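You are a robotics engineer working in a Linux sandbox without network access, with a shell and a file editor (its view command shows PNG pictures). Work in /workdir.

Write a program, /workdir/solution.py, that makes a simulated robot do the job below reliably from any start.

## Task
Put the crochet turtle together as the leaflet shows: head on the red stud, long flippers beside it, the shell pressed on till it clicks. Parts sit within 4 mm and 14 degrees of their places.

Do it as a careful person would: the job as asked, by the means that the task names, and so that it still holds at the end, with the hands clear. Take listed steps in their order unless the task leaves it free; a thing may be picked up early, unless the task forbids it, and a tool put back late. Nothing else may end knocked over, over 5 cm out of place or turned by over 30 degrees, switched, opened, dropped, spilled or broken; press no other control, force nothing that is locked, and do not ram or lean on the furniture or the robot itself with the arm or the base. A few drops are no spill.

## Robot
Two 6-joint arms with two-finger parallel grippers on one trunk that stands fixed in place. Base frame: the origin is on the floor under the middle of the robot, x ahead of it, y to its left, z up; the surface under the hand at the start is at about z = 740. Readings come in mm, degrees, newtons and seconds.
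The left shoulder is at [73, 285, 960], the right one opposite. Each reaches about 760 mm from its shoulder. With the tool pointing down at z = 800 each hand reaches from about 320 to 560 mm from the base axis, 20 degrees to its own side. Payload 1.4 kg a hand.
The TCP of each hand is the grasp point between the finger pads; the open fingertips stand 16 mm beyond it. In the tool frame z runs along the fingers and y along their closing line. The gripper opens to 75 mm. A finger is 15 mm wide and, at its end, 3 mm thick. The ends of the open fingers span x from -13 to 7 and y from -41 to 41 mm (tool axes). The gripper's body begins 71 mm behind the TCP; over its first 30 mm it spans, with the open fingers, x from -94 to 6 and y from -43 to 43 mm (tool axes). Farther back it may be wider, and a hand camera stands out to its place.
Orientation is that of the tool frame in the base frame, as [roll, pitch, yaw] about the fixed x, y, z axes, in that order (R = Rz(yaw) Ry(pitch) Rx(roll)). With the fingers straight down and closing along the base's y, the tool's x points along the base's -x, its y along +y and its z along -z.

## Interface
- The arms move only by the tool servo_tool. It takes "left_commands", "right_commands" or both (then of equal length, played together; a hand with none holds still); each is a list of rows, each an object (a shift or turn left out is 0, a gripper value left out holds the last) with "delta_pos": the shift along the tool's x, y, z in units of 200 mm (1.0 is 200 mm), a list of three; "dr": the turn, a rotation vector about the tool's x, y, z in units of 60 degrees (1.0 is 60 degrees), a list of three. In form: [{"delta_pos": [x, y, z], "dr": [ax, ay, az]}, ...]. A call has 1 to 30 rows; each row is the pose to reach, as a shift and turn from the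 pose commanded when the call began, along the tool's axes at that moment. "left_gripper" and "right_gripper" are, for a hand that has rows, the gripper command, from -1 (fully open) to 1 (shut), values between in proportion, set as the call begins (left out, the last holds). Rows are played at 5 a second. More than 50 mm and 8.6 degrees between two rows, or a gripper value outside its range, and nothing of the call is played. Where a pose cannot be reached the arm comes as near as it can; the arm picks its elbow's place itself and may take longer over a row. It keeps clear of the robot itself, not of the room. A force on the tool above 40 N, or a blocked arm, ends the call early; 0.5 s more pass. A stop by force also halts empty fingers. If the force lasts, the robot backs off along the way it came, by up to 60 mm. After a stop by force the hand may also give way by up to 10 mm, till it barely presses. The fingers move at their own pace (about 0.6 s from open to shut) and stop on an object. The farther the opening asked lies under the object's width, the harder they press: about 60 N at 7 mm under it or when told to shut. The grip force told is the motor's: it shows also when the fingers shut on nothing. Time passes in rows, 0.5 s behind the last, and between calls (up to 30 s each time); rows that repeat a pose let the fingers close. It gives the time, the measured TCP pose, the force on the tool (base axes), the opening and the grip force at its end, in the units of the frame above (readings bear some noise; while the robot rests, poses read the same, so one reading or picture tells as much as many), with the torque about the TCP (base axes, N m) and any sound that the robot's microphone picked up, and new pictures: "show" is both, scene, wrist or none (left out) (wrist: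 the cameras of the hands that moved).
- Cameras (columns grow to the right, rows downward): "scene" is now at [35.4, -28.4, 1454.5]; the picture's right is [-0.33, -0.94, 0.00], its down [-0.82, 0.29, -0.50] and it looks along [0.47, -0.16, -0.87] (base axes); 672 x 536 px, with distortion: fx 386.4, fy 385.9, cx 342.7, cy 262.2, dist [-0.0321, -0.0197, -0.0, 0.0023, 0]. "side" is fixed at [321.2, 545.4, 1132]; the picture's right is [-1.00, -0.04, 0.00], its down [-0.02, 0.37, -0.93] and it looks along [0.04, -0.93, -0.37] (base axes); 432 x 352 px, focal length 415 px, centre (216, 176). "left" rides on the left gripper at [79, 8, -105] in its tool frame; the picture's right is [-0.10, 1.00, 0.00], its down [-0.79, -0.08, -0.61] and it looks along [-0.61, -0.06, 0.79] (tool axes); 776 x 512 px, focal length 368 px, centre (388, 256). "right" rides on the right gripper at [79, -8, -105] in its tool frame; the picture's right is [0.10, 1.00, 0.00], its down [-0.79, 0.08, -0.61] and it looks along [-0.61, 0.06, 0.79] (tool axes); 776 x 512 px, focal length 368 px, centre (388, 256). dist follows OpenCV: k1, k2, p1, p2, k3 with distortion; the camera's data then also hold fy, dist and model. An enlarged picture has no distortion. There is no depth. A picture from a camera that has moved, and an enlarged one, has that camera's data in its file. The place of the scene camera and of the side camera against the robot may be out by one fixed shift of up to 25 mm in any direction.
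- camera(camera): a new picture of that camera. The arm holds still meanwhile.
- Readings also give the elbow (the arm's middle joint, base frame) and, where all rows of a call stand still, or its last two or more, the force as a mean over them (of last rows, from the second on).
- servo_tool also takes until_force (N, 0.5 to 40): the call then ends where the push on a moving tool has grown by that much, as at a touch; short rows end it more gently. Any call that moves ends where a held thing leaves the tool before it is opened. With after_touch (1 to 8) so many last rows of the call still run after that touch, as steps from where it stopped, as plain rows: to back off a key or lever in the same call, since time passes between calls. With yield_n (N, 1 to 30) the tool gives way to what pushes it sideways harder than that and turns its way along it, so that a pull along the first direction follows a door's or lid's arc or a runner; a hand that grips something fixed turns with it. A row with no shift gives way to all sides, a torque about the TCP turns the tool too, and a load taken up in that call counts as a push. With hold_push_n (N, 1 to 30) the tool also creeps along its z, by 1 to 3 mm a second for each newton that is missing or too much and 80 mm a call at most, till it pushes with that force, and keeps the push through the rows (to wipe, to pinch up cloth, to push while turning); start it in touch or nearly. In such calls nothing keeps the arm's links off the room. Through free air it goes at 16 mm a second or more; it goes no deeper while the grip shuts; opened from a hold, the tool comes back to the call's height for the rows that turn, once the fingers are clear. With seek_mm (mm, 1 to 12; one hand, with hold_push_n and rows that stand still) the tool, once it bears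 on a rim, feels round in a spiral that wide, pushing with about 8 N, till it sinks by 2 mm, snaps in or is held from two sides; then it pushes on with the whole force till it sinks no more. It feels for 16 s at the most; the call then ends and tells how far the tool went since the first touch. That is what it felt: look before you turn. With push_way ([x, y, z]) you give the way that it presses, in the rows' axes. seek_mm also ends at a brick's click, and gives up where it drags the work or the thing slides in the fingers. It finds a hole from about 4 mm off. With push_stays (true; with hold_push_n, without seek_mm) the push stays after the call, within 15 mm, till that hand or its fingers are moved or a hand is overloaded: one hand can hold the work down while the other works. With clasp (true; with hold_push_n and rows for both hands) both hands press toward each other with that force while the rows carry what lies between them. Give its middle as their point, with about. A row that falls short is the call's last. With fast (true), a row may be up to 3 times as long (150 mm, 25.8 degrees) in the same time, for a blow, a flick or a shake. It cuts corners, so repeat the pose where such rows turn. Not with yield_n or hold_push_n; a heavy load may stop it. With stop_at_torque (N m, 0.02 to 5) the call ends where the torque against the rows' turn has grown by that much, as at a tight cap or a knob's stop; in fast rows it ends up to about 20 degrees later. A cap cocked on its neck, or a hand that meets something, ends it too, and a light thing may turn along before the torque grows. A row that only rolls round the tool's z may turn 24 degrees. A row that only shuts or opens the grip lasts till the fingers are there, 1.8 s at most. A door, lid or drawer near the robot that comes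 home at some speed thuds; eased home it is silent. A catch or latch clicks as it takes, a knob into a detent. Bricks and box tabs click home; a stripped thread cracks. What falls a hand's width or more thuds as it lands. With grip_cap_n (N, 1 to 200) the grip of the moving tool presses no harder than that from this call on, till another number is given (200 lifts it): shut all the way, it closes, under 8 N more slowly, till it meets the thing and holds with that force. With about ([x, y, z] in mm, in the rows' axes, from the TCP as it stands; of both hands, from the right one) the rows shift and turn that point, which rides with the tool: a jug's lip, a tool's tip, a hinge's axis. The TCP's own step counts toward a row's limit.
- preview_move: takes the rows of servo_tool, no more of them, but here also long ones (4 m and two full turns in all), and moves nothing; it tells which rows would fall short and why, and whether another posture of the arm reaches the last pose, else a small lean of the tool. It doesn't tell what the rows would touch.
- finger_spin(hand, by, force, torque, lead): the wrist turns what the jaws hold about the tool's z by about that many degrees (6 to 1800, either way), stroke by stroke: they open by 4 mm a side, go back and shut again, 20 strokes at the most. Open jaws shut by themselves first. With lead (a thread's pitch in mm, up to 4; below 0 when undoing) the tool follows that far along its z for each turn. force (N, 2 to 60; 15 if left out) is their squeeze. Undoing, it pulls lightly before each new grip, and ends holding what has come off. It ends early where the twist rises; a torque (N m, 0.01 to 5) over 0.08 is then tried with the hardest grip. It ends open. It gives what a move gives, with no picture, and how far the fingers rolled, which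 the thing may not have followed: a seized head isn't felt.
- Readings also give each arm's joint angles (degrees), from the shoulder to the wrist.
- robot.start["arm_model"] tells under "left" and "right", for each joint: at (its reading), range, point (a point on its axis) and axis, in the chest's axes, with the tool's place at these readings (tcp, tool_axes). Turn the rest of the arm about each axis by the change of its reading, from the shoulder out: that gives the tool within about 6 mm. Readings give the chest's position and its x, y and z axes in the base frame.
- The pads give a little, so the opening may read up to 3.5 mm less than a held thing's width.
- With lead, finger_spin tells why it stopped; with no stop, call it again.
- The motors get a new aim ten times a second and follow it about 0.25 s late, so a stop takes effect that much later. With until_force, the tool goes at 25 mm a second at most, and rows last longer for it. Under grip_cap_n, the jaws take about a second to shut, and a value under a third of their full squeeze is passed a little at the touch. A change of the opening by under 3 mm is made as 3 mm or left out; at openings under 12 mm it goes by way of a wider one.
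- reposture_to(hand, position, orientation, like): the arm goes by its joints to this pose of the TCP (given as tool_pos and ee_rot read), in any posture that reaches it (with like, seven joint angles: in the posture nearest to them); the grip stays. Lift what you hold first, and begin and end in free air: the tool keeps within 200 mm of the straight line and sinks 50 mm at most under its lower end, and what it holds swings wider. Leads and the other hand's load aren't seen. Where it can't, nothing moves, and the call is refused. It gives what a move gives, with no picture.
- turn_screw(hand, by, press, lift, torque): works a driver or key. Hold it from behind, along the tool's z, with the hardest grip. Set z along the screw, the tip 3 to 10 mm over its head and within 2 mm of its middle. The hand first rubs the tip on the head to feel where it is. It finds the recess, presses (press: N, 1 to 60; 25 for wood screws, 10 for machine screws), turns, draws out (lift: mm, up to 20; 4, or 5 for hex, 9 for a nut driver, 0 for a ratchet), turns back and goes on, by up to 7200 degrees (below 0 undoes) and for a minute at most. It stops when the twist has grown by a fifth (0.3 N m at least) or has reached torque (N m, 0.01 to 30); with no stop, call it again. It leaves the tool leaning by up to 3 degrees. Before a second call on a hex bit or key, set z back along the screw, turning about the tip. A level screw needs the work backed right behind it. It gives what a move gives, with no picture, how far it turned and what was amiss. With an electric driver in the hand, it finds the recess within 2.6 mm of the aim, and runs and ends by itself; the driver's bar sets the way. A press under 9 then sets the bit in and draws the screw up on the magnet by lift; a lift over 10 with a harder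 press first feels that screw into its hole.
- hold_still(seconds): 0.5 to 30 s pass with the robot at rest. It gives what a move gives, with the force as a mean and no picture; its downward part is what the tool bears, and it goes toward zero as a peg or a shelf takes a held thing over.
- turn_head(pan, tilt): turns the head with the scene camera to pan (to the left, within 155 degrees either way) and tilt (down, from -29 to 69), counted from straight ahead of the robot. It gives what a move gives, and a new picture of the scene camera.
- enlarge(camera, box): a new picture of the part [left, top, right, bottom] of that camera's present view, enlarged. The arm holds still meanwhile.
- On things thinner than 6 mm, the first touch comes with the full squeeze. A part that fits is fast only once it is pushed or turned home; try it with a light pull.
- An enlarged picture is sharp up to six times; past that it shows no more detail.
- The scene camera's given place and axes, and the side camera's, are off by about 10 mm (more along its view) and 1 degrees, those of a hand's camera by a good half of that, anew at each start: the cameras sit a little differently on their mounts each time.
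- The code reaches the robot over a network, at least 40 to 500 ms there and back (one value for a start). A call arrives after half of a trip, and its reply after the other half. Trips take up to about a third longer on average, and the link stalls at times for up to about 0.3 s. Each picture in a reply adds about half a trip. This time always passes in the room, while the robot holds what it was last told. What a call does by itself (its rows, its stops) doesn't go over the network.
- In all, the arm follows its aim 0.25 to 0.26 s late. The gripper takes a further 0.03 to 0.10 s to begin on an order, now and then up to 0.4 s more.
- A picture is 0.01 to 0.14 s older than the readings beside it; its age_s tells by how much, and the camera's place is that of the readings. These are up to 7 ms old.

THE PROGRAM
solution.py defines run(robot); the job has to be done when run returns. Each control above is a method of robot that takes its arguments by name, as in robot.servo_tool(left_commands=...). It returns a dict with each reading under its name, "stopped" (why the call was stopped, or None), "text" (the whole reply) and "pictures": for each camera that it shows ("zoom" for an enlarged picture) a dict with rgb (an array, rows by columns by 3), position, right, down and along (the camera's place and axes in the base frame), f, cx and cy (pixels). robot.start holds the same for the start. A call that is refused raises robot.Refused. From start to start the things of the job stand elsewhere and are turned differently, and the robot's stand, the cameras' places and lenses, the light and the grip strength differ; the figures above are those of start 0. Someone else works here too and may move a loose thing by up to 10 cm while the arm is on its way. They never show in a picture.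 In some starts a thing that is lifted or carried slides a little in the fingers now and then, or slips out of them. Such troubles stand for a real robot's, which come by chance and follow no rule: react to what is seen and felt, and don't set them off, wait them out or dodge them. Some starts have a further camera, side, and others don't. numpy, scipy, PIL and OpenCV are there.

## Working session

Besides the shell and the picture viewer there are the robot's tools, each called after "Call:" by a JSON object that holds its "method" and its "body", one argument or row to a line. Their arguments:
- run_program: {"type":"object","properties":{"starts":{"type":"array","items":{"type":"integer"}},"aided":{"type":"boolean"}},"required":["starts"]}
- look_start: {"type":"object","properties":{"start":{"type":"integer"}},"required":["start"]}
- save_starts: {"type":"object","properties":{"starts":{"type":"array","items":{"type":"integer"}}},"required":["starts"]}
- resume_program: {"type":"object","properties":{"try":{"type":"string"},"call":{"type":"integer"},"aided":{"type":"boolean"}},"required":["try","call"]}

Start 0 reads:
time: 0.0
left_tool_pos: [274.2, 3.6, 959.0]
left_ee_rot: [-179.8, 0.4, 179.8]
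left_ft_force: [-0.5, -0.5, -0.2]
left_torque: [-0.01, 0.0, 0.02]
left_opening: 74.9
left_finger_force: 0.1
left_joint angles: [49.0, 26.8, 0.0, 76.0, 76.8, 90.2, 48.9]
left_elbow: [150.9, 195.0, 1196.1]
right_tool_pos: [283.0, -274.9, 958.4]
right_ee_rot: [179.7, 0.0, 179.9]
right_ft_force: [-0.3, -0.3, 0.3]
right_torque: [0.04, 0.02, 0.04]
right_opening: 74.9
right_finger_force: 0.1
right_joint angles: [5.3, -0.6, 0.0, 110.1, 70.4, 89.7, 5.3]
right_elbow: [77.2, -297.9, 1224.1]
chest position: [0.1, -0.1, 960.0]
chest axes: [[1.0, -0.0004, 0.0], [0.0004, 1.0, 0.0], [0.0, 0.0, 1.0]]
head pan, tilt: [-19.2, 60.3]
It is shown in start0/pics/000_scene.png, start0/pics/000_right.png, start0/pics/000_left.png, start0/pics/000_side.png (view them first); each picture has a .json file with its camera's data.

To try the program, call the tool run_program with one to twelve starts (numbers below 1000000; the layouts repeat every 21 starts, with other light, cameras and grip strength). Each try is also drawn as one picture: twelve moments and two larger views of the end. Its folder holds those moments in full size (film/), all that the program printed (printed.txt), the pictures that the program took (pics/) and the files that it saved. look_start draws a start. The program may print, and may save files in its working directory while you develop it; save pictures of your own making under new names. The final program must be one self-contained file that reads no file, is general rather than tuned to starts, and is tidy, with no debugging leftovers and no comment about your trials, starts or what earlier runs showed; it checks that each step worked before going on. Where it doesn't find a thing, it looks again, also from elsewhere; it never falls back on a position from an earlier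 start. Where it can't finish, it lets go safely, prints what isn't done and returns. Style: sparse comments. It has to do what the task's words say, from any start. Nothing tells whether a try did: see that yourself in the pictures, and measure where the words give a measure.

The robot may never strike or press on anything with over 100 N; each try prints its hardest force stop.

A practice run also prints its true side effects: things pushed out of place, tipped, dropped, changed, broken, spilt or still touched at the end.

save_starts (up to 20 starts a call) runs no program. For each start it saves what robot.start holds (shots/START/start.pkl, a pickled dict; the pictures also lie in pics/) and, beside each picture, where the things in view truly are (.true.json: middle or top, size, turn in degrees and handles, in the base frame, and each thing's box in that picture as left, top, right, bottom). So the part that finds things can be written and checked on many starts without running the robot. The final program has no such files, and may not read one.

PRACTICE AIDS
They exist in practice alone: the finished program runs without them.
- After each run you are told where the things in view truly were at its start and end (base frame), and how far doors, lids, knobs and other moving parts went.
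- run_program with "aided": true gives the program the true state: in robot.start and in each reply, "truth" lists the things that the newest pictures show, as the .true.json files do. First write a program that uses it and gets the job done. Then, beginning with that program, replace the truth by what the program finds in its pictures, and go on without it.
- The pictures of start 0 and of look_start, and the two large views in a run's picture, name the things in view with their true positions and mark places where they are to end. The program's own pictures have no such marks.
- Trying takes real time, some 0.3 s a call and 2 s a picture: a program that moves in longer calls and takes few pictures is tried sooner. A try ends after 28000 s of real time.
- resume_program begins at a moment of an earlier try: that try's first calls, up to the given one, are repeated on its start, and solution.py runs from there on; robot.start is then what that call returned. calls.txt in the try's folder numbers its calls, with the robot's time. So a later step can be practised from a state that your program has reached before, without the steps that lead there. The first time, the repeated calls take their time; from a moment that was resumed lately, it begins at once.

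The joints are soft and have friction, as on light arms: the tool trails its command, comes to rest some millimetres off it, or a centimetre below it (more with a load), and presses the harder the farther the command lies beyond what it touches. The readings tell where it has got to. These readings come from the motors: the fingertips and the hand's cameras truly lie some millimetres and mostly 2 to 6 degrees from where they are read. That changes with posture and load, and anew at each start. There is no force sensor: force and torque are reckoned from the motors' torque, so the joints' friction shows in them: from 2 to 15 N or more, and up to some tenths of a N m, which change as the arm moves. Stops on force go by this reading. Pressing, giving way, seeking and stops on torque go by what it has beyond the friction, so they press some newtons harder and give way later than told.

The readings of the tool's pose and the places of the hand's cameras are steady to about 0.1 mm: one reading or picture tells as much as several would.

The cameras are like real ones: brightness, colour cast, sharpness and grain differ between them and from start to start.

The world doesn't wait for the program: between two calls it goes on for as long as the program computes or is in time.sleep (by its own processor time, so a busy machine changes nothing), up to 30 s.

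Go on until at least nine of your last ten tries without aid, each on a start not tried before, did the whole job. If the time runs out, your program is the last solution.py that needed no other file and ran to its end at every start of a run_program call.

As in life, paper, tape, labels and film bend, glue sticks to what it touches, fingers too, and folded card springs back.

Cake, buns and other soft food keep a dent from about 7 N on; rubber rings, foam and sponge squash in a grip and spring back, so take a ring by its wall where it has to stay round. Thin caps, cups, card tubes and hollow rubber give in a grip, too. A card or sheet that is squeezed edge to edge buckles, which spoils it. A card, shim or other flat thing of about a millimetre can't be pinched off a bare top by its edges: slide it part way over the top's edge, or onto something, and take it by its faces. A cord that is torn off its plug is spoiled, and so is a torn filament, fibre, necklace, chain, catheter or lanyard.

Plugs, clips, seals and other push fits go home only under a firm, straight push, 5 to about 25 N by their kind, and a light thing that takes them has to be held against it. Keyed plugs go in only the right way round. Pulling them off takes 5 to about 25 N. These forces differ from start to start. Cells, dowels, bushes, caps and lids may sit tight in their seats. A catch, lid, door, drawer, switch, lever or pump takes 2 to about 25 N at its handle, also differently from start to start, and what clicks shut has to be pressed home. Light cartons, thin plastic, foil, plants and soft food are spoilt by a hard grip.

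```bash
cd /workdir && ls -laR . | head -60 && cat start0/pics/*.json && nproc && free -g && python3 -c "import cv2, scipy, numpy, sys; print(cv2.__version__, scipy.__version__, numpy.__version__, sys.version)"
```

```text
.:
total 16
drwxr-xr-x  4 agent agent 4096 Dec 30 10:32 .
drwxr-xr-x 22 root  root  4096 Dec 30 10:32 ..
drwxr-xr-x  2 agent agent 4096 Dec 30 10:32 pics
drwxr-xr-x  3 agent agent 4096 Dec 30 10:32 start0

./pics:
total 8
drwxr-xr-x 2 agent agent 4096 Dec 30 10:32 .
drwxr-xr-x 4 agent agent 4096 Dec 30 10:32 ..

./start0:
total 12
drwxr-xr-x 3 agent agent 4096 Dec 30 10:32 .
drwxr-xr-x 4 agent agent 4096 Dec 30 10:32 ..
drwxr-xr-x 2 agent agent 4096 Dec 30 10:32 pics

./start0/pics:
total 1808
drwxr-xr-x 2 agent agent   4096 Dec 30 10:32 .
drwxr-xr-x 3 agent agent   4096 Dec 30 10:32 ..
-rw-r--r-- 1 agent agent    197 Jan  1  1970 000_left.json
-rw-r--r-- 1 agent agent 588887 Jan  1  1970 000_left.png
-rw-r--r-- 1 agent agent    195 Jan  1  1970 000_right.json
-rw-r--r-- 1 agent agent 462916 Jan  1  1970 000_right.png
-rw-r--r-- 1 agent agent    273 Jan  1  1970 000_scene.json
-rw-r--r-- 1 agent agent 550934 Jan  1  1970 000_scene.png
-rw-r--r-- 1 agent agent    197 Jan  1  1970 000_side.json
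-rw-r--r-- 1 agent agent 213450 Jan  1  1970 000_side.png
{"position": [194.6, 13.2, 1063.5], "right": [0.1011, 0.9949, -0.0035], "down": [0.7827, -0.0773, 0.6177], "along": [0.6142, -0.0652, -0.7865], "f": 367.9, "cx": 388.0, "cy": 256.0, "age_s": 0.033}{"position": [203.5, -282.5, 1063.3], "right": [-0.0958, 0.9954, 0.004], "down": [0.7875, 0.0733, 0.612], "along": [0.6089, 0.0618, -0.7908], "f": 367.9, "cx": 388.0, "cy": 256.0, "age_s": 0.033}{"position": [35.4, -28.4, 1454.5], "right": [-0.3296, -0.9441, 0.0], "down": [-0.8197, 0.2862, -0.4962], "along": [0.4684, -0.1635, -0.8682], "f": 386.4, "cx": 342.7, "cy": 262.2, "fy": 385.9, "dist": [-0.0321, -0.0197, -0.0, 0.0023, 0], "model": "radial", "age_s": 0.043}{"position": [321.2, 545.4, 1132.0], "right": [-0.9991, -0.0422, 0.0], "down": [-0.0156, 0.3706, -0.9287], "along": [0.0392, -0.9278, -0.3709], "f": 415.1, "cx": 216.0, "cy": 176.0, "age_s": 0.024}2
               total        used        free      shared  buff/cache   available
Mem:               3           0           3           0           0           3
Swap:              0           0           0
4.12.0 1.16.1 2.3.5 3.13.15 (main, Aug  5 2026, 12:25:43) [GCC 15.3.0]
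```

View /workdir/start0/pics/000_scene.png

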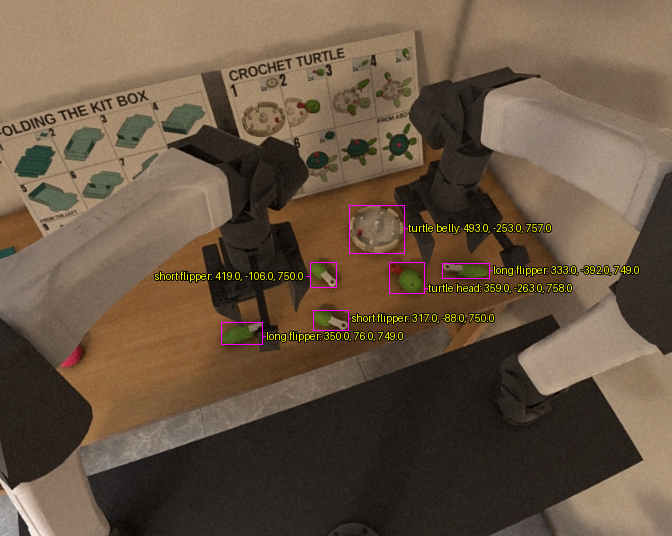

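View /workdir/start0/pics/000_right.png

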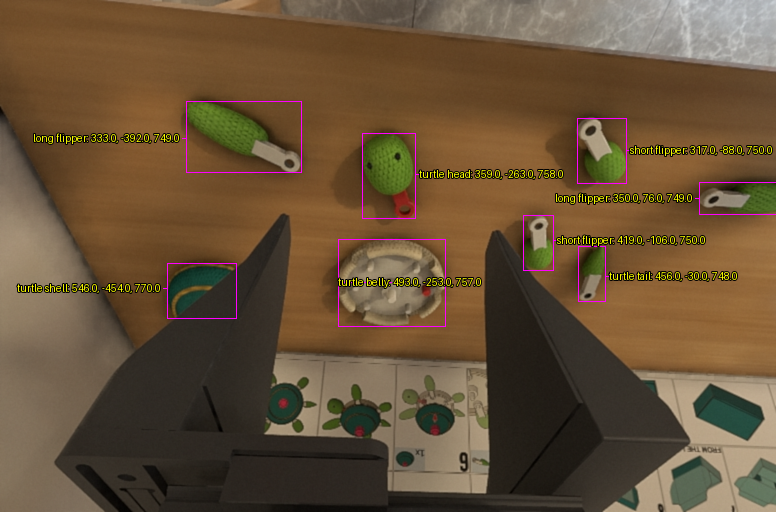

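View /workdir/start0/pics/000_left.png

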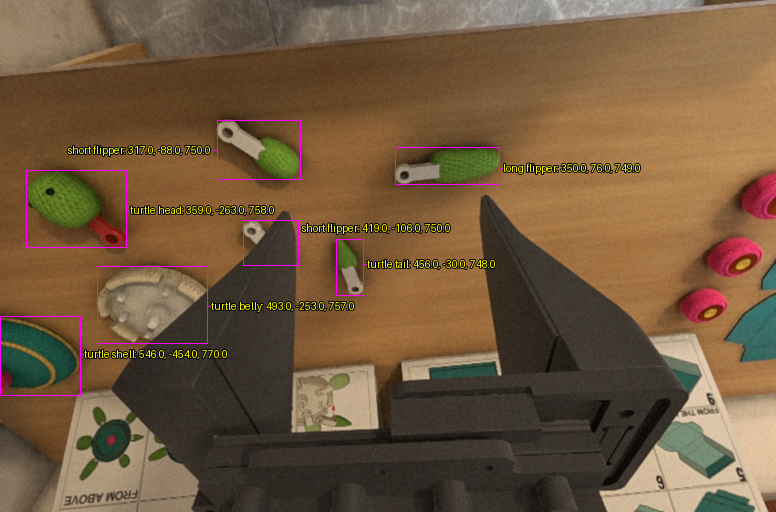

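View /workdir/start0/pics/000_side.png

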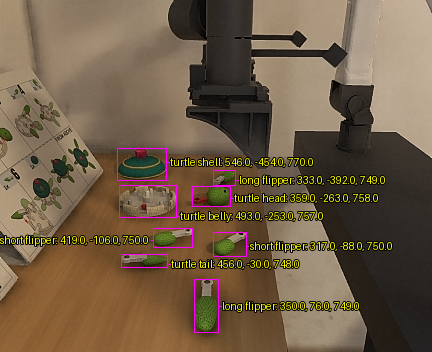

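Call:
{"method": "save_starts", "body": {
  "starts": [0,1,2,3,4,5,6,7,8,9,10,11,12,13,14,15,16,17,18,19]
}}

```text
shots/0: start.pkl, pics/000_scene.true.json, pics/000_right.true.json, pics/000_left.true.json, pics/000_side.true.json
shots/1: start.pkl, pics/000_scene.true.json, pics/000_right.true.json, pics/000_left.true.json, pics/000_side.true.json
shots/2: start.pkl, pics/000_scene.true.json, pics/000_right.true.json, pics/000_left.true.json, pics/000_side.true.json
shots/3: start.pkl, pics/000_scene.true.json, pics/000_right.true.json, pics/000_left.true.json, pics/000_side.true.json
shots/4: start.pkl, pics/000_scene.true.json, pics/000_right.true.json, pics/000_left.true.json, pics/000_side.true.json
shots/5: start.pkl, pics/000_scene.true.json, pics/000_right.true.json, pics/000_left.true.json, pics/000_side.true.json
shots/6: start.pkl, pics/000_scene.true.json, pics/000_right.true.json, pics/000_left.true.json, pics/000_side.true.json
shots/7: start.pkl, pics/000_scene.true.json, pics/000_right.true.json, pics/000_left.true.json, pics/000_side.true.json
shots/8: start.pkl, pics/000_scene.true.json, pics/000_right.true.json, pics/000_left.true.json, pics/000_side.true.json
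shots/9: start.pkl, pics/000_scene.true.json, pics/000_right.true.json, pics/000_left.true.json, pics/000_side.true.json
shots/10: start.pkl, pics/000_scene.true.json, pics/000_right.true.json, pics/000_left.true.json, pics/000_side.true.json
shots/11: start.pkl, pics/000_scene.true.json, pics/000_right.true.json, pics/000_left.true.json, pics/000_side.true.json
shots/12: start.pkl, pics/000_scene.true.json, pics/000_right.true.json, pics/000_left.true.json, pics/000_side.true.json
shots/13: start.pkl, pics/000_scene.true.json, pics/000_right.true.json, pics/000_left.true.json, pics/000_side.true.json
shots/14: start.pkl, pics/000_scene.true.json, pics/000_right.true.json, pics/000_left.true.json, pics/000_side.true.json
shots/15: start.pkl, pics/000_scene.true.json, pics/000_right.true.json, pics/000_left.true.json, pics/000_side.true.json
shots/16: start.pkl, pics/000_scene.true.json, pics/000_right.true.json, pics/000_left.true.json, pics/000_side.true.json
shots/17: start.pkl, pics/000_scene.true.json, pics/000_right.true.json, pics/000_left.true.json, pics/000_side.true.json
shots/18: start.pkl, pics/000_scene.true.json, pics/000_right.true.json, pics/000_left.true.json, pics/000_side.true.json
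shots/19: start.pkl, pics/000_scene.true.json, pics/000_right.true.json, pics/000_left.true.json, pics/000_side.true.json
```

```bash
cd /workdir && ls -R shots | head -40; cat shots/0/pics/*scene*.true.json
```

```text
shots:
0
1
10
11
12
13
14
15
16
17
18
19
2
3
4
5
6
7
8
9

shots/0:
pics
start.pkl

shots/0/pics:
000_left.json
000_left.png
000_left.true.json
000_right.json
000_right.png
000_right.true.json
000_scene.json
000_scene.png
000_scene.true.json
000_side.json
000_side.png
000_side.true.json

{"time_s": 0.0, "things": [{"name": "turtle belly", "centre": [493.0, -253.0, 757.0], "size": [120.0, 120.0, 35.0], "yaw": 90.0, "tilt": 0, "foot_top_z": [740.0, 775.0], "box": [349, 205, 404, 253]}, {"name": "turtle head", "centre": [359.0, -263.0, 758.0], "size": [83.0, 42.0, 37.0], "yaw": -155.0, "tilt": 0, "foot_top_z": [740.0, 777.0], "box": [389, 262, 424, 293]}, {"name": "turtle tail", "centre": [456.0, -30.0, 748.0], "size": [74.0, 21.0, 17.0], "yaw": -171.0, "tilt": 0, "foot_top_z": [740.0, 757.0]}, {"name": "long flipper", "centre": [350.0, 76.0, 749.0], "size": [98.0, 32.0, 19.0], "yaw": 91.0, "tilt": 0, "foot_top_z": [740.0, 759.0], "box": [221, 322, 262, 344]}, {"name": "short flipper", "centre": [419.0, -106.0, 750.0], "size": [72.0, 30.0, 20.0], "yaw": 22.0, "tilt": 0, "foot_top_z": [740.0, 760.0], "box": [310, 262, 336, 287]}, {"name": "long flipper", "centre": [333.0, -392.0, 749.0], "size": [98.0, 32.0, 19.0], "yaw": -114.0, "tilt": 0, "foot_top_z": [740.0, 759.0], "box": [442, 263, 489, 278]}, {"name": "short flipper", "centre": [317.0, -88.0, 750.0], "size": [72.0, 30.0, 20.0], "yaw": 46.0, "tilt": 0, "foot_top_z": [740.0, 760.0], "box": [313, 310, 348, 330]}, {"name": "turtle shell", "centre": [546.0, -454.0, 770.0], "size": [122.0, 119.0, 60.0], "yaw":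 151.0, "tilt": 0, "foot_top_z": [740.0, 800.0]}]}
```

```bash
cd /workdir && cat > /tmp/a.py <<'E'
import pickle, json, glob
d=pickle.load(open('shots/0/start.pkl','rb'))
for k,v in d.items():
    if k=='pictures':
        for c,p in v.items(): print(c,{a:(b if a!='rgb' else b.shape) for a,b in p.items()})
    else: print(k,repr(v))
for s in range(20):
    t=json.load(open(f'shots/{s}/pics/000_scene.true.json'))
    d=pickle.load(open(f'shots/{s}/start.pkl','rb'))
    print(s, d['left_tool_pos'],d['right_tool_pos'], d['chest position'], d['head pan, tilt'])
    for x in t['things']: print('   ',x['name'],x['centre'],x['size'],x['yaw'],x['tilt'],x['foot_top_z'])
E
python3 /tmp/a.py
```

```text
stopped None
text 'time: 0.0\nleft_tool_pos: [274.2, 3.6, 959.0]\nleft_ee_rot: [-179.8, 0.4, 179.8]\nleft_ft_force: [-0.5, -0.5, -0.2]\nleft_torque: [-0.01, 0.0, 0.02]\nleft_opening: 74.9\nleft_finger_force: 0.1\nleft_joint angles: [49.0, 26.8, 0.0, 76.0, 76.8, 90.2, 48.9]\nleft_elbow: [150.9, 195.0, 1196.1]\nright_tool_pos: [283.0, -274.9, 958.4]\nright_ee_rot: [179.7, 0.0, 179.9]\nright_ft_force: [-0.3, -0.3, 0.3]\nright_torque: [0.04, 0.02, 0.04]\nright_opening: 74.9\nright_finger_force: 0.1\nright_joint angles: [5.3, -0.6, 0.0, 110.1, 70.4, 89.7, 5.3]\nright_elbow: [77.2, -297.9, 1224.1]\nchest position: [0.1, -0.1, 960.0]\nchest axes: [[1.0, -0.0004, 0.0], [0.0004, 1.0, 0.0], [0.0, 0.0, 1.0]]\nhead pan, tilt: [-19.2, 60.3]'
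time 0.0
left_tool_pos [274.2, 3.6, 959.0]
left_ee_rot [-179.8, 0.4, 179.8]
left_ft_force [-0.5, -0.5, -0.2]
left_torque [-0.01, 0.0, 0.02]
left_opening 74.9
left_finger_force 0.1
left_joint angles [49.0, 26.8, 0.0, 76.0, 76.8, 90.2, 48.9]
left_elbow [150.9, 195.0, 1196.1]
right_tool_pos [283.0, -274.9, 958.4]
right_ee_rot [179.7, 0.0, 179.9]
right_ft_force [-0.3, -0.3, 0.3]
right_torque [0.04, 0.02, 0.04]
right_opening 74.9
right_finger_force 0.1
right_joint angles [5.3, -0.6, 0.0, 110.1, 70.4, 89.7, 5.3]
right_elbow [77.2, -297.9, 1224.1]
chest position [0.1, -0.1, 960.0]
chest axes [[1.0, -0.0004, 0.0], [0.0004, 1.0, 0.0], [0.0, 0.0, 1.0]]
head pan, tilt [-19.2, 60.3]
scene {'position': array([  35.4,  -28.4, 1454.5]), 'right': array([-0.3296, -0.9441,  0.    ]), 'down': array([-0.8197,  0.2862, -0.4962]), 'along': array([ 0.4684, -0.1635, -0.8682]), 'f': 386.4, 'cx': 342.7, 'cy': 262.2, 'fy': 385.9, 'dist': array([-0.0321, -0.0197, -0.    ,  0.0023,  0.    ]), 'model': 'radial', 'age_s': 0.043, 'rgb': (536, 672, 3)}
right {'position': array([ 203.5, -282.5, 1063.3]), 'right': array([-0.0958,  0.9954,  0.004 ]), 'down': array([0.7875, 0.0733, 0.612 ]), 'along': array([ 0.6089,  0.0618, -0.7908]), 'f': 367.9, 'cx': 388.0, 'cy': 256.0, 'age_s': 0.033, 'rgb': (512, 776, 3)}
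left {'position': array([ 194.6,   13.2, 1063.5]), 'right': array([ 0.1011,  0.9949, -0.0035]), 'down': array([ 0.7827, -0.0773,  0.6177]), 'along': array([ 0.6142, -0.0652, -0.7865]), 'f': 367.9, 'cx': 388.0, 'cy': 256.0, 'age_s': 0.033, 'rgb': (512, 776, 3)}
side {'position': array([ 321.2,  545.4, 1132. ]), 'right': array([-0.9991, -0.0422,  0.    ]), 'down': array([-0.0156,  0.3706, -0.9287]), 'along': array([ 0.0392, -0.9278, -0.3709]), 'f': 415.1, 'cx': 216.0, 'cy': 176.0, 'age_s': 0.024, 'rgb': (352, 432, 3)}
arm_model {'left': {'at': [49.04, 26.83, 0.0, 76.0, 76.75, 90.21, 48.91], 'range': [[-148.0, 173.0], [-88.0, 118.0], [0.0, 0.0], [2.0, 175.0], [-88.0, 88.0], [2.0, 178.0], [-118.0, 118.0]], 'point': [[60.0, 300.0, -40.9], [73.1, 284.9, 0.0], [73.1, 284.9, 0.0], [151.2, 194.9, 235.6], [316.6, 4.5, 239.7], [342.8, -25.8, 166.0], [317.2, 3.9, 130.4]], 'axis': [[0.0, 0.0, -1.0], [0.7551, 0.6556, 0.0], [0.0, 0.0, 0.0], [0.7551, 0.6556, 0.0], [0.7551, 0.6556, 0.0], [0.6556, -0.7551, 0.0074], [-0.0075, 0.0032, 1.0]], 'slides': [False, False, False, False, False, False, False], 'tcp': [274.2, 3.6, -0.9], 'tool_axes': [[-1.0, 0.0022, -0.0075], [0.0023, 1.0, -0.0032], [0.0075, -0.0032, -1.0]]}, 'right': {'at': [5.27, -0.61, 0.0, 110.14, 70.42, 89.74, 5.3], 'range': [[-148.0, 173.0], [-88.0, 118.0], [0.0, 0.0], [2.0, 175.0], [-88.0, 88.0], [2.0, 178.0], [-118.0, 118.0]], 'point': [[60.0, -300.0, -40.9], [79.9, -298.1, 0.0], [79.9, -298.1, 0.0], [77.1, -298.4, 264.0], [327.0, -275.4, 238.6], [366.4, -271.7, 164.6], [327.1, -275.2, 129.3]], 'axis': [[0.0, 0.0, 1.0], [-0.0918, 0.9958, 0.0], [0.0, 0.0, 0.0], [-0.0918, 0.9958, 0.0], [-0.0918, 0.9958, 0.0], [-0.9958, -0.0918, -0.0009], [0.0004, 0.0046, -1.0]], 'slides': [False, False, False, False, False, False, False], 'tcp':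 [283.2, -274.6, -1.7], 'tool_axes': [[-1.0, 0.0006, -0.0004], [0.0006, 1.0, 0.0046], [0.0004, 0.0046, -1.0]]}}
0 [274.2, 3.6, 959.0] [283.0, -274.9, 958.4] [0.1, -0.1, 960.0] [-19.2, 60.3]
    turtle belly [493.0, -253.0, 757.0] [120.0, 120.0, 35.0] 90.0 0 [740.0, 775.0]
    turtle head [359.0, -263.0, 758.0] [83.0, 42.0, 37.0] -155.0 0 [740.0, 777.0]
    turtle tail [456.0, -30.0, 748.0] [74.0, 21.0, 17.0] -171.0 0 [740.0, 757.0]
    long flipper [350.0, 76.0, 749.0] [98.0, 32.0, 19.0] 91.0 0 [740.0, 759.0]
    short flipper [419.0, -106.0, 750.0] [72.0, 30.0, 20.0] 22.0 0 [740.0, 760.0]
    long flipper [333.0, -392.0, 749.0] [98.0, 32.0, 19.0] -114.0 0 [740.0, 759.0]
    short flipper [317.0, -88.0, 750.0] [72.0, 30.0, 20.0] 46.0 0 [740.0, 760.0]
    turtle shell [546.0, -454.0, 770.0] [122.0, 119.0, 60.0] 151.0 0 [740.0, 800.0]
1 [316.1, 106.6, 987.1] [297.3, -152.3, 1007.4] [0.1, 0.0, 960.0] [-11.4, 59.1]
    turtle belly [456.0, -68.0, 757.0] [120.0, 120.0, 35.0] -135.0 0 [740.0, 775.0]
    turtle head [335.0, -282.0, 758.0] [83.0, 42.0, 37.0] 17.0 0 [740.0, 777.0]
    turtle tail [599.0, 19.0, 748.0] [74.0, 21.0, 17.0] 90.0 0 [740.0, 757.0]
    long flipper [320.0, 16.0, 749.0] [98.0, 32.0, 19.0] 68.0 0 [740.0, 759.0]
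    short flipper [416.0, 101.0, 750.0] [72.0, 30.0, 20.0] 40.0 0 [740.0, 760.0]
    long flipper [418.0, -301.0, 749.0] [98.0, 32.0, 19.0] -94.0 0 [740.0, 759.0]
    short flipper [308.0, -84.0, 750.0] [72.0, 30.0, 20.0] -177.0 0 [740.0, 760.0]
    turtle shell [529.0, -371.0, 770.0] [122.0, 119.0, 60.0] -76.0 0 [740.0, 800.0]
    skein [415.0, 465.0, 753.0] [48.0, 47.0, 27.0] -60.0 0 [740.0, 767.0]
2 [326.9, 223.0, 958.3] [254.5, -96.7, 1016.4] [0.1, 0.0, 960.0] [-8.2, 60.6]
    turtle belly [444.0, 16.0, 757.0] [120.0, 120.0, 35.0] -84.0 0 [740.0, 775.0]
    turtle head [343.0, -334.0, 758.0] [83.0, 42.0, 37.0] 114.0 0 [740.0, 777.0]
    turtle tail [577.0, 11.0, 748.0] [74.0, 21.0, 17.0] -5.0 0 [740.0, 757.0]
    long flipper [339.0, 202.0, 749.0] [98.0, 32.0, 19.0] -21.0 0 [740.0, 759.0]
    short flipper [563.0, 157.0, 750.0] [72.0, 30.0, 20.0] -125.0 0 [740.0, 760.0]
    long flipper [390.0, -128.0, 749.0] [98.0, 32.0, 19.0] 89.0 0 [740.0, 759.0]
    short flipper [308.0, 29.0, 750.0] [72.0, 30.0, 20.0] 148.0 0 [740.0, 760.0]
    turtle shell [522.0, -246.0, 770.0] [122.0, 119.0, 60.0] -167.0 0 [740.0, 800.0]
    skein [415.0, 565.0, 753.0] [48.0, 47.0, 27.0] -60.0 0 [740.0, 767.0]
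    skein [495.0, 565.0, 753.0] [48.0, 47.0, 27.0] -20.0 0 [740.0, 767.0]
3 [316.9, 101.3, 958.8] [309.1, -128.2, 983.6] [-0.1, 0.1, 959.9] [-15.9, 63.8]
    turtle belly [421.0, -79.0, 757.0] [120.0, 120.0, 35.0] -28.0 0 [740.0, 775.0]
    turtle head [262.0, -284.0, 758.0] [83.0, 42.0, 37.0] 148.0 0 [740.0, 777.0]
    turtle tail [496.0, 88.0, 748.0] [74.0, 21.0, 17.0] -152.0 0 [740.0, 757.0]
    long flipper [277.0, 176.0, 749.0] [98.0, 32.0, 19.0] -143.0 0 [740.0, 759.0]
    short flipper [391.0, 72.0, 750.0] [72.0, 30.0, 20.0] -84.0 0 [740.0, 760.0]
    long flipper [280.0, -176.0, 749.0] [98.0, 32.0, 19.0] -132.0 0 [740.0, 759.0]
    short flipper [284.0, -37.0, 750.0] [72.0, 30.0, 20.0] 25.0 0 [740.0, 760.0]
    turtle shell [481.0, -351.0, 770.0] [122.0, 119.0, 60.0] 179.0 0 [740.0, 800.0]
    leaflet [678.0, -163.0, 873.0] [420.0, 193.0, 265.0] -85.0 0 [740.0, 1005.0]
4 [272.0, 28.3, 991.2] [333.0, -301.2, 957.9] [-0.0, 0.1, 960.0] [-17.9, 62.8]
    turtle belly [367.0, -229.0, 757.0] [120.0, 120.0, 35.0] -102.0 0 [740.0, 775.0]
    turtle head [332.0, -383.0, 758.0] [83.0, 42.0, 37.0] -42.0 0 [740.0, 777.0]
    turtle tail [540.0, 80.0, 748.0] [74.0, 21.0, 17.0] -120.0 0 [740.0, 757.0]
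    long flipper [324.0, 89.0, 749.0] [98.0, 32.0, 19.0] 104.0 0 [740.0, 759.0]
    short flipper [380.0, -23.0, 750.0] [72.0, 30.0, 20.0] 143.0 0 [740.0, 760.0]
    long flipper [422.0, -370.0, 749.0] [98.0, 32.0, 19.0] -94.0 0 [740.0, 759.0]
    short flipper [284.0, -104.0, 750.0] [72.0, 30.0, 20.0] 85.0 0 [740.0, 760.0]
    turtle shell [543.0, -357.0, 770.0] [122.0, 119.0, 60.0] -52.0 0 [740.0, 800.0]
    leaflet [739.0, -230.0, 873.0] [420.0, 193.0, 265.0] -90.0 0 [740.0, 1005.0]
5 [362.4, 251.8, 957.4] [267.3, -56.4, 957.8] [-0.0, -0.1, 960.1] [-4.1, 62.1]
    turtle belly [447.0, -50.0, 757.0] [120.0, 120.0, 35.0] -94.0 0 [740.0, 775.0]
    turtle head [286.0, -57.0, 758.0] [83.0, 42.0, 37.0] 166.0 0 [740.0, 777.0]
    turtle tail [422.0, 247.0, 748.0] [74.0, 21.0, 17.0] -160.0 0 [740.0, 757.0]
    long flipper [305.0, 256.0, 749.0] [98.0, 32.0, 19.0] 84.0 0 [740.0, 759.0]
    short flipper [401.0, 86.0, 750.0] [72.0, 30.0, 20.0] 178.0 0 [740.0, 760.0]
    long flipper [326.0, -174.0, 749.0] [98.0, 32.0, 19.0] 123.0 0 [740.0, 759.0]
    short flipper [260.0, 110.0, 750.0] [72.0, 30.0, 20.0] -98.0 0 [740.0, 760.0]
    turtle shell [488.0, -240.0, 770.0] [122.0, 119.0, 60.0] -108.0 0 [740.0, 800.0]
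    leaflet [689.0, 380.0, 873.0] [420.0, 193.0, 265.0] -90.0 0 [740.0, 1005.0]
    skein [365.0, 565.0, 753.0] [48.0, 47.0, 27.0] -60.0 0 [740.0, 767.0]
    skein [445.0, 565.0, 753.0] [48.0, 47.0, 27.0] -20.0 0 [740.0, 767.0]
    skein [525.0, 565.0, 753.0] [48.0, 47.0, 27.0] 20.0 0 [740.0, 767.0]
    leaflet [698.0, -70.0, 873.0] [420.0, 193.0, 265.0] -90.0 0 [740.0, 1005.0]
6 [355.6, 298.3, 957.4] [318.6, -96.7, 957.8] [0.1, 0.0, 959.8] [-8.1, 64.1]
    turtle belly [503.0, 196.0, 757.0] [120.0, 120.0, 35.0] -175.0 0 [740.0, 775.0]
    turtle head [261.0, -279.0, 758.0] [83.0, 42.0, 37.0] 8.0 0 [740.0, 777.0]
    turtle tail [395.0, 0.0, 748.0] [74.0, 21.0, 17.0] -97.0 0 [740.0, 757.0]
    long flipper [252.0, 140.0, 749.0] [98.0, 32.0, 19.0] 33.0 0 [740.0, 759.0]
    short flipper [464.0, 69.0, 750.0] [72.0, 30.0, 20.0] -114.0 0 [740.0, 760.0]
    long flipper [370.0, -205.0, 749.0] [98.0, 32.0, 19.0] -177.0 0 [740.0, 759.0]
    short flipper [283.0, -12.0, 750.0] [72.0, 30.0, 20.0] 113.0 0 [740.0, 760.0]
    turtle shell [459.0, -354.0, 770.0] [122.0, 119.0, 60.0] -78.0 0 [740.0, 800.0]
    skein [365.0, 515.0, 753.0] [48.0, 47.0, 27.0] -60.0 0 [740.0, 767.0]
    skein [445.0, 515.0, 753.0] [48.0, 47.0, 27.0] -20.0 0 [740.0, 767.0]
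    skein [525.0, 515.0, 753.0] [48.0, 47.0, 27.0] 20.0 0 [740.0, 767.0]
    leaflet [689.0, 330.0, 873.0] [420.0, 193.0, 265.0] -90.0 0 [740.0, 1005.0]Traceback (most recent call last):
  File "/tmp/a.py", line 11, in <module>
    for x in t['things']: print('   ',x['name'],x['centre'],x['size'],x['yaw'],x['tilt'],x['foot_top_z'])
                                                            ~^^^^^^^^
KeyError: 'size'
```

```bash
cd /workdir && mkdir -p v && cat > /tmp/b.py <<'E'
import cv2, numpy as np
for k in range(0,20,6):
    ims=[cv2.imread(f'shots/{s}/pics/000_scene.png') for s in range(k,min(20,k+6))]
    while len(ims)<6: ims.append(np.zeros_like(ims[0]))
    print([i.shape for i in ims])
    cv2.imwrite(f'v/sc{k}.jpg',np.vstack([np.hstack(ims[:3]),np.hstack(ims[3:])]))
E
python3 /tmp/b.py
```

```text
[(536, 672, 3), (536, 672, 3), (536, 672, 3), (536, 672, 3), (536, 672, 3), (536, 672, 3)]
[(536, 672, 3), (536, 672, 3), (536, 672, 3), (536, 672, 3), (536, 672, 3), (536, 672, 3)]
[(536, 672, 3), (536, 672, 3), (536, 672, 3), (536, 672, 3), (536, 672, 3), (536, 672, 3)]
[(536, 672, 3), (536, 672, 3), (536, 672, 3), (536, 672, 3), (536, 672, 3), (536, 672, 3)]
```

```bash
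cd /workdir && cat > /tmp/a.py <<'E'
import pickle, json, glob
for s in range(6,20):
    t=json.load(open(f'shots/{s}/pics/000_scene.true.json'))
    d=pickle.load(open(f'shots/{s}/start.pkl','rb'))
    print(s, d['left_tool_pos'],d['right_tool_pos'], d['head pan, tilt'], [(c,p['f']) for c,p in d['pictures'].items()])
    for x in t['things']:
        if 'size' in x:
            if x['name']!='skein': print('   ',x['name'],x['centre'][:2],x['yaw'],x['foot_top_z'][0], end=';')
        else: print('   ',x)
    print()
E
python3 /tmp/a.py
```

```text
6 [355.6, 298.3, 957.4] [318.6, -96.7, 957.8] [-8.1, 64.1] [('scene', 363.1), ('right', 367.9), ('left', 367.9), ('side', 483.6)]
    turtle belly [503.0, 196.0] -175.0 740.0;    turtle head [261.0, -279.0] 8.0 740.0;    turtle tail [395.0, 0.0] -97.0 740.0;    long flipper [252.0, 140.0] 33.0 740.0;    short flipper [464.0, 69.0] -114.0 740.0;    long flipper [370.0, -205.0] -177.0 740.0;    short flipper [283.0, -12.0] 113.0 740.0;    turtle shell [459.0, -354.0] -78.0 740.0;    leaflet [689.0, 330.0] -90.0 740.0;    {'name': 'teal kit box right side', 'centre': [398.0, 610.0, 741.0], 'moves': 'turns', 'axis': [-1.0, 0.0, 0.0], 'pivot': [398.0, 634.0, 741.0], 'now': 0.0, 'shut_open': [90.0, 0.0], 'box': [17, 268, 51, 328]}
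    {'name': 'teal kit box right front ear', 'centre': [303.0, 610.0, 741.0], 'handles': [[281.0, 614.0, 741.0]], 'moves': 'turns', 'axis': [0.0, 1.0, 0.0], 'pivot': [333.0, 609.0, 741.0], 'now': -0.0, 'shut_open': [90.0, 0.0], 'box': [16, 323, 40, 353]}
    leaflet [686.0, -193.0] -92.0 740.0;    {'name': 'teal kit box right back ear', 'centre': [490.0, 610.0, 741.0], 'handles': [[511.0, 614.0, 741.0]], 'moves': 'turns', 'axis': [0.0, -1.0, 0.0], 'pivot': [464.0, 609.0, 741.0], 'now': 0.0, 'shut_open': [90.0, 0.0], 'box': [31, 246, 47, 269]}

7 [273.7, 19.1, 959.2] [304.6, -250.3, 1021.3] [-33.6, 50.6] [('scene', 355.5), ('right', 367.9), ('left', 367.9), ('side', 425.3)]
    turtle belly [533.0, -202.0] -88.0 740.0;    turtle head [366.0, -393.0] -66.0 740.0;    turtle tail [593.0, -86.0] -165.0 740.0;    long flipper [550.0, 29.0] 95.0 740.0;    short flipper [489.0, -36.0] 85.0 740.0;    long flipper [387.0, -241.0] 65.0 740.0;    short flipper [366.0, -93.0] 10.0 740.0;    turtle shell [596.0, -429.0] -63.0 740.0;
8 [268.1, 58.1, 986.8] [303.3, -138.9, 958.2] [-15.2, 61.4] [('scene', 355.8), ('right', 367.9), ('left', 367.9), ('side', 447.5)]
    turtle belly [550.0, -88.0] -84.0 740.0;    turtle head [348.0, -232.0] -149.0 740.0;    turtle tail [431.0, -120.0] -113.0 740.0;    long flipper [291.0, 47.0] 60.0 740.0;    short flipper [458.0, 9.0] -1.0 740.0;    long flipper [402.0, -393.0] -137.0 740.0;    short flipper [386.0, 17.0] 90.0 740.0;    turtle shell [535.0, -242.0] -173.0 740.0;    leaflet [739.0, -130.0] -90.0 740.0;
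9 [268.1, 42.1, 992.7] [362.0, -250.5, 957.4] [-12.4, 60.0] [('scene', 360.1), ('right', 367.9), ('left', 367.9), ('side', 483.6)]
    turtle belly [501.0, -103.0] -123.0 740.0;    turtle head [322.0, -242.0] -91.0 740.0;    turtle tail [403.0, -252.0] 174.0 740.0;    long flipper [400.0, 49.0] 169.0 740.0;    short flipper [537.0, 45.0] 88.0 740.0;    long flipper [356.0, -358.0] 77.0 740.0;    short flipper [316.0, -63.0] 0.0 740.0;    turtle shell [533.0, -343.0] -101.0 740.0;    leaflet [740.0, -176.0] -91.0 740.0;
10 [259.5, 83.5, 1013.9] [336.9, -205.2, 957.7] [-25.6, 62.7] [('scene', 375.8), ('right', 367.9), ('left', 367.9), ('side', 483.6)]
    turtle belly [409.0, -110.0] -155.0 740.0;    turtle head [241.0, -439.0] 97.0 740.0;    turtle tail [401.0, 152.0] -35.0 740.0;    long flipper [264.0, 78.0] 89.0 740.0;    short flipper [327.0, 32.0] 95.0 740.0;    long flipper [342.0, -261.0] -159.0 740.0;    short flipper [269.0, -121.0] -16.0 740.0;    turtle shell [488.0, -335.0] -178.0 740.0;    leaflet [680.0, -202.0] -91.0 740.0;
11 [309.6, 129.1, 957.9] [308.3, -125.6, 998.2] [-12.9, 64.6] [('scene', 377.0), ('right', 367.9), ('left', 367.9), ('side', 483.6)]
    turtle belly [331.0, -147.0] 8.0 740.0;    turtle head [226.0, -353.0] -72.0 740.0;    turtle tail [464.0, 24.0] -173.0 740.0;    long flipper [340.0, 15.0] 67.0 740.0;    short flipper [377.0, 184.0] -112.0 740.0;    long flipper [444.0, -209.0] -96.0 740.0;    short flipper [216.0, 9.0] -132.0 740.0;    turtle shell [442.0, -358.0] -54.0 740.0;    leaflet [639.0, -180.0] -90.0 740.0;    leaflet [639.0, 280.0] -90.0 740.0;
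12 [275.0, 187.8, 1023.5] [310.4, -121.2, 957.0] [-6.8, 61.8] [('scene', 352.9), ('right', 367.9), ('left', 367.9), ('side', 483.6)]
    turtle belly [412.0, -49.0] -71.0 740.0;    turtle head [249.0, -235.0] 37.0 740.0;    turtle tail [463.0, 189.0] -8.0 740.0;    long flipper [379.0, 231.0] -83.0 740.0;    short flipper [492.0, 95.0] 142.0 740.0;    long flipper [351.0, -262.0] -73.0 740.0;    short flipper [275.0, 66.0] 172.0 740.0;    turtle shell [481.0, -290.0] 106.0 740.0;    leaflet [689.0, -80.0] -90.0 740.0;
13 [338.9, 201.5, 957.9] [254.8, -95.8, 1018.1] [-0.8, 60.8] [('scene', 382.1), ('right', 367.9), ('left', 367.9), ('side', 452.1)]
    turtle belly [489.0, 31.0] 173.0 740.0;    turtle head [395.0, -187.0] 69.0 740.0;    turtle tail [326.0, -64.0] -11.0 740.0;    long flipper [320.0, 186.0] 0.0 740.0;    short flipper [429.0, 189.0] -8.0 740.0;    long flipper [508.0, -122.0] -45.0 740.0;    short flipper [310.0, 99.0] -108.0 740.0;    turtle shell [529.0, -248.0] -2.0 740.0;
14 [353.6, 176.7, 958.6] [357.3, -169.1, 957.7] [-9.1, 60.8] [('scene', 363.7), ('right', 367.9), ('left', 367.9), ('side', 445.3)]
    turtle belly [460.0, -100.0] 88.0 740.0;    turtle head [274.0, -252.0] -119.0 740.0;    turtle tail [445.0, 35.0] 156.0 740.0;    long flipper [331.0, 36.0] 42.0 740.0;    short flipper [374.0, 158.0] 60.0 740.0;    long flipper [366.0, -294.0] -94.0 740.0;    short flipper [321.0, -75.0] 135.0 740.0;    turtle shell [487.0, -276.0] 82.0 740.0;    leaflet [680.0, -163.0] -92.0 740.0;    leaflet [689.0, 330.0] -90.0 740.0;
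15 [298.7, 148.7, 1009.4] [312.0, -113.9, 958.0] [0.4, 60.1] [('scene', 354.1), ('right', 367.9), ('left', 367.9), ('side', 483.6)]
    turtle belly [460.0, -18.0] 2.0 740.0;    turtle head [340.0, -276.0] -102.0 740.0;    turtle tail [569.0, 130.0] -85.0 740.0;    long flipper [385.0, 250.0] -92.0 740.0;    short flipper [457.0, 103.0] 23.0 740.0;    long flipper [426.0, -201.0] -103.0 740.0;    short flipper [341.0, 29.0] -84.0 740.0;    turtle shell [533.0, -259.0] 91.0 740.0;    leaflet [736.0, -137.0] -90.0 740.0;
16 [354.6, 172.9, 957.5] [318.7, -96.9, 957.9] [-4.3, 63.0] [('scene', 353.9), ('right', 367.9), ('left', 367.9), ('side', 483.6)]
    turtle belly [331.0, -47.0] 87.0 740.0;    turtle head [330.0, -165.0] 172.0 740.0;    turtle tail [220.0, -26.0] 86.0 740.0;    long flipper [330.0, 247.0] 164.0 740.0;    short flipper [473.0, 67.0] 50.0 740.0;    long flipper [287.0, -278.0] -155.0 740.0;    short flipper [360.0, 124.0] -29.0 740.0;    turtle shell [485.0, -240.0] -172.0 740.0;    leaflet [680.0, -155.0] -91.0 740.0;    leaflet [689.0, 380.0] -90.0 740.0;
17 [298.9, 149.9, 978.9] [319.3, -96.0, 957.9] [-12.3, 60.8] [('scene', 366.5), ('right', 367.9), ('left', 367.9), ('side', 483.6)]
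    turtle belly [535.0, -23.0] -88.0 740.0;    turtle head [462.0, -151.0] 18.0 740.0;    turtle tail [570.0, 193.0] 44.0 740.0;    long flipper [342.0, 189.0] 114.0 740.0;    short flipper [433.0, 60.0] -72.0 740.0;    long flipper [375.0, -257.0] 80.0 740.0;    short flipper [336.0, -45.0] 133.0 740.0;    turtle shell [553.0, -332.0] 179.0 740.0;    leaflet [741.0, -99.0] -91.0 740.0;
18 [270.2, 38.4, 958.2] [312.8, -240.6, 958.2] [-21.3, 59.0] [('scene', 384.3), ('right', 367.9), ('left', 367.9), ('side', 483.6)]
    turtle belly [324.0, -238.0] -10.0 740.0;    turtle head [336.0, -372.0] 35.0 740.0;    turtle tail [424.0, -108.0] -81.0 740.0;    long flipper [376.0, 8.0] -86.0 740.0;    short flipper [570.0, 37.0] 27.0 740.0;    long flipper [535.0, -300.0] 75.0 740.0;    short flipper [510.0, -123.0] 148.0 740.0;    turtle shell [491.0, -431.0] 177.0 740.0;    leaflet [741.0, -287.0] -91.0 740.0;
19 [258.1, 82.4, 1011.9] [332.9, -211.4, 957.9] [-13.8, 58.1] [('scene', 362.2), ('right', 367.9), ('left', 367.9), ('side', 451.0)]
    turtle belly [579.0, -101.0] 3.0 740.0;    turtle head [425.0, -410.0] 61.0 740.0;    turtle tail [372.0, 115.0] 118.0 740.0;    long flipper [422.0, -72.0] -130.0 740.0;    short flipper [554.0, 38.0] 97.0 740.0;    long flipper [565.0, -279.0] 175.0 740.0;    short flipper [454.0, -187.0] 142.0 740.0;    turtle shell [579.0, -399.0] 149.0 740.0;
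```

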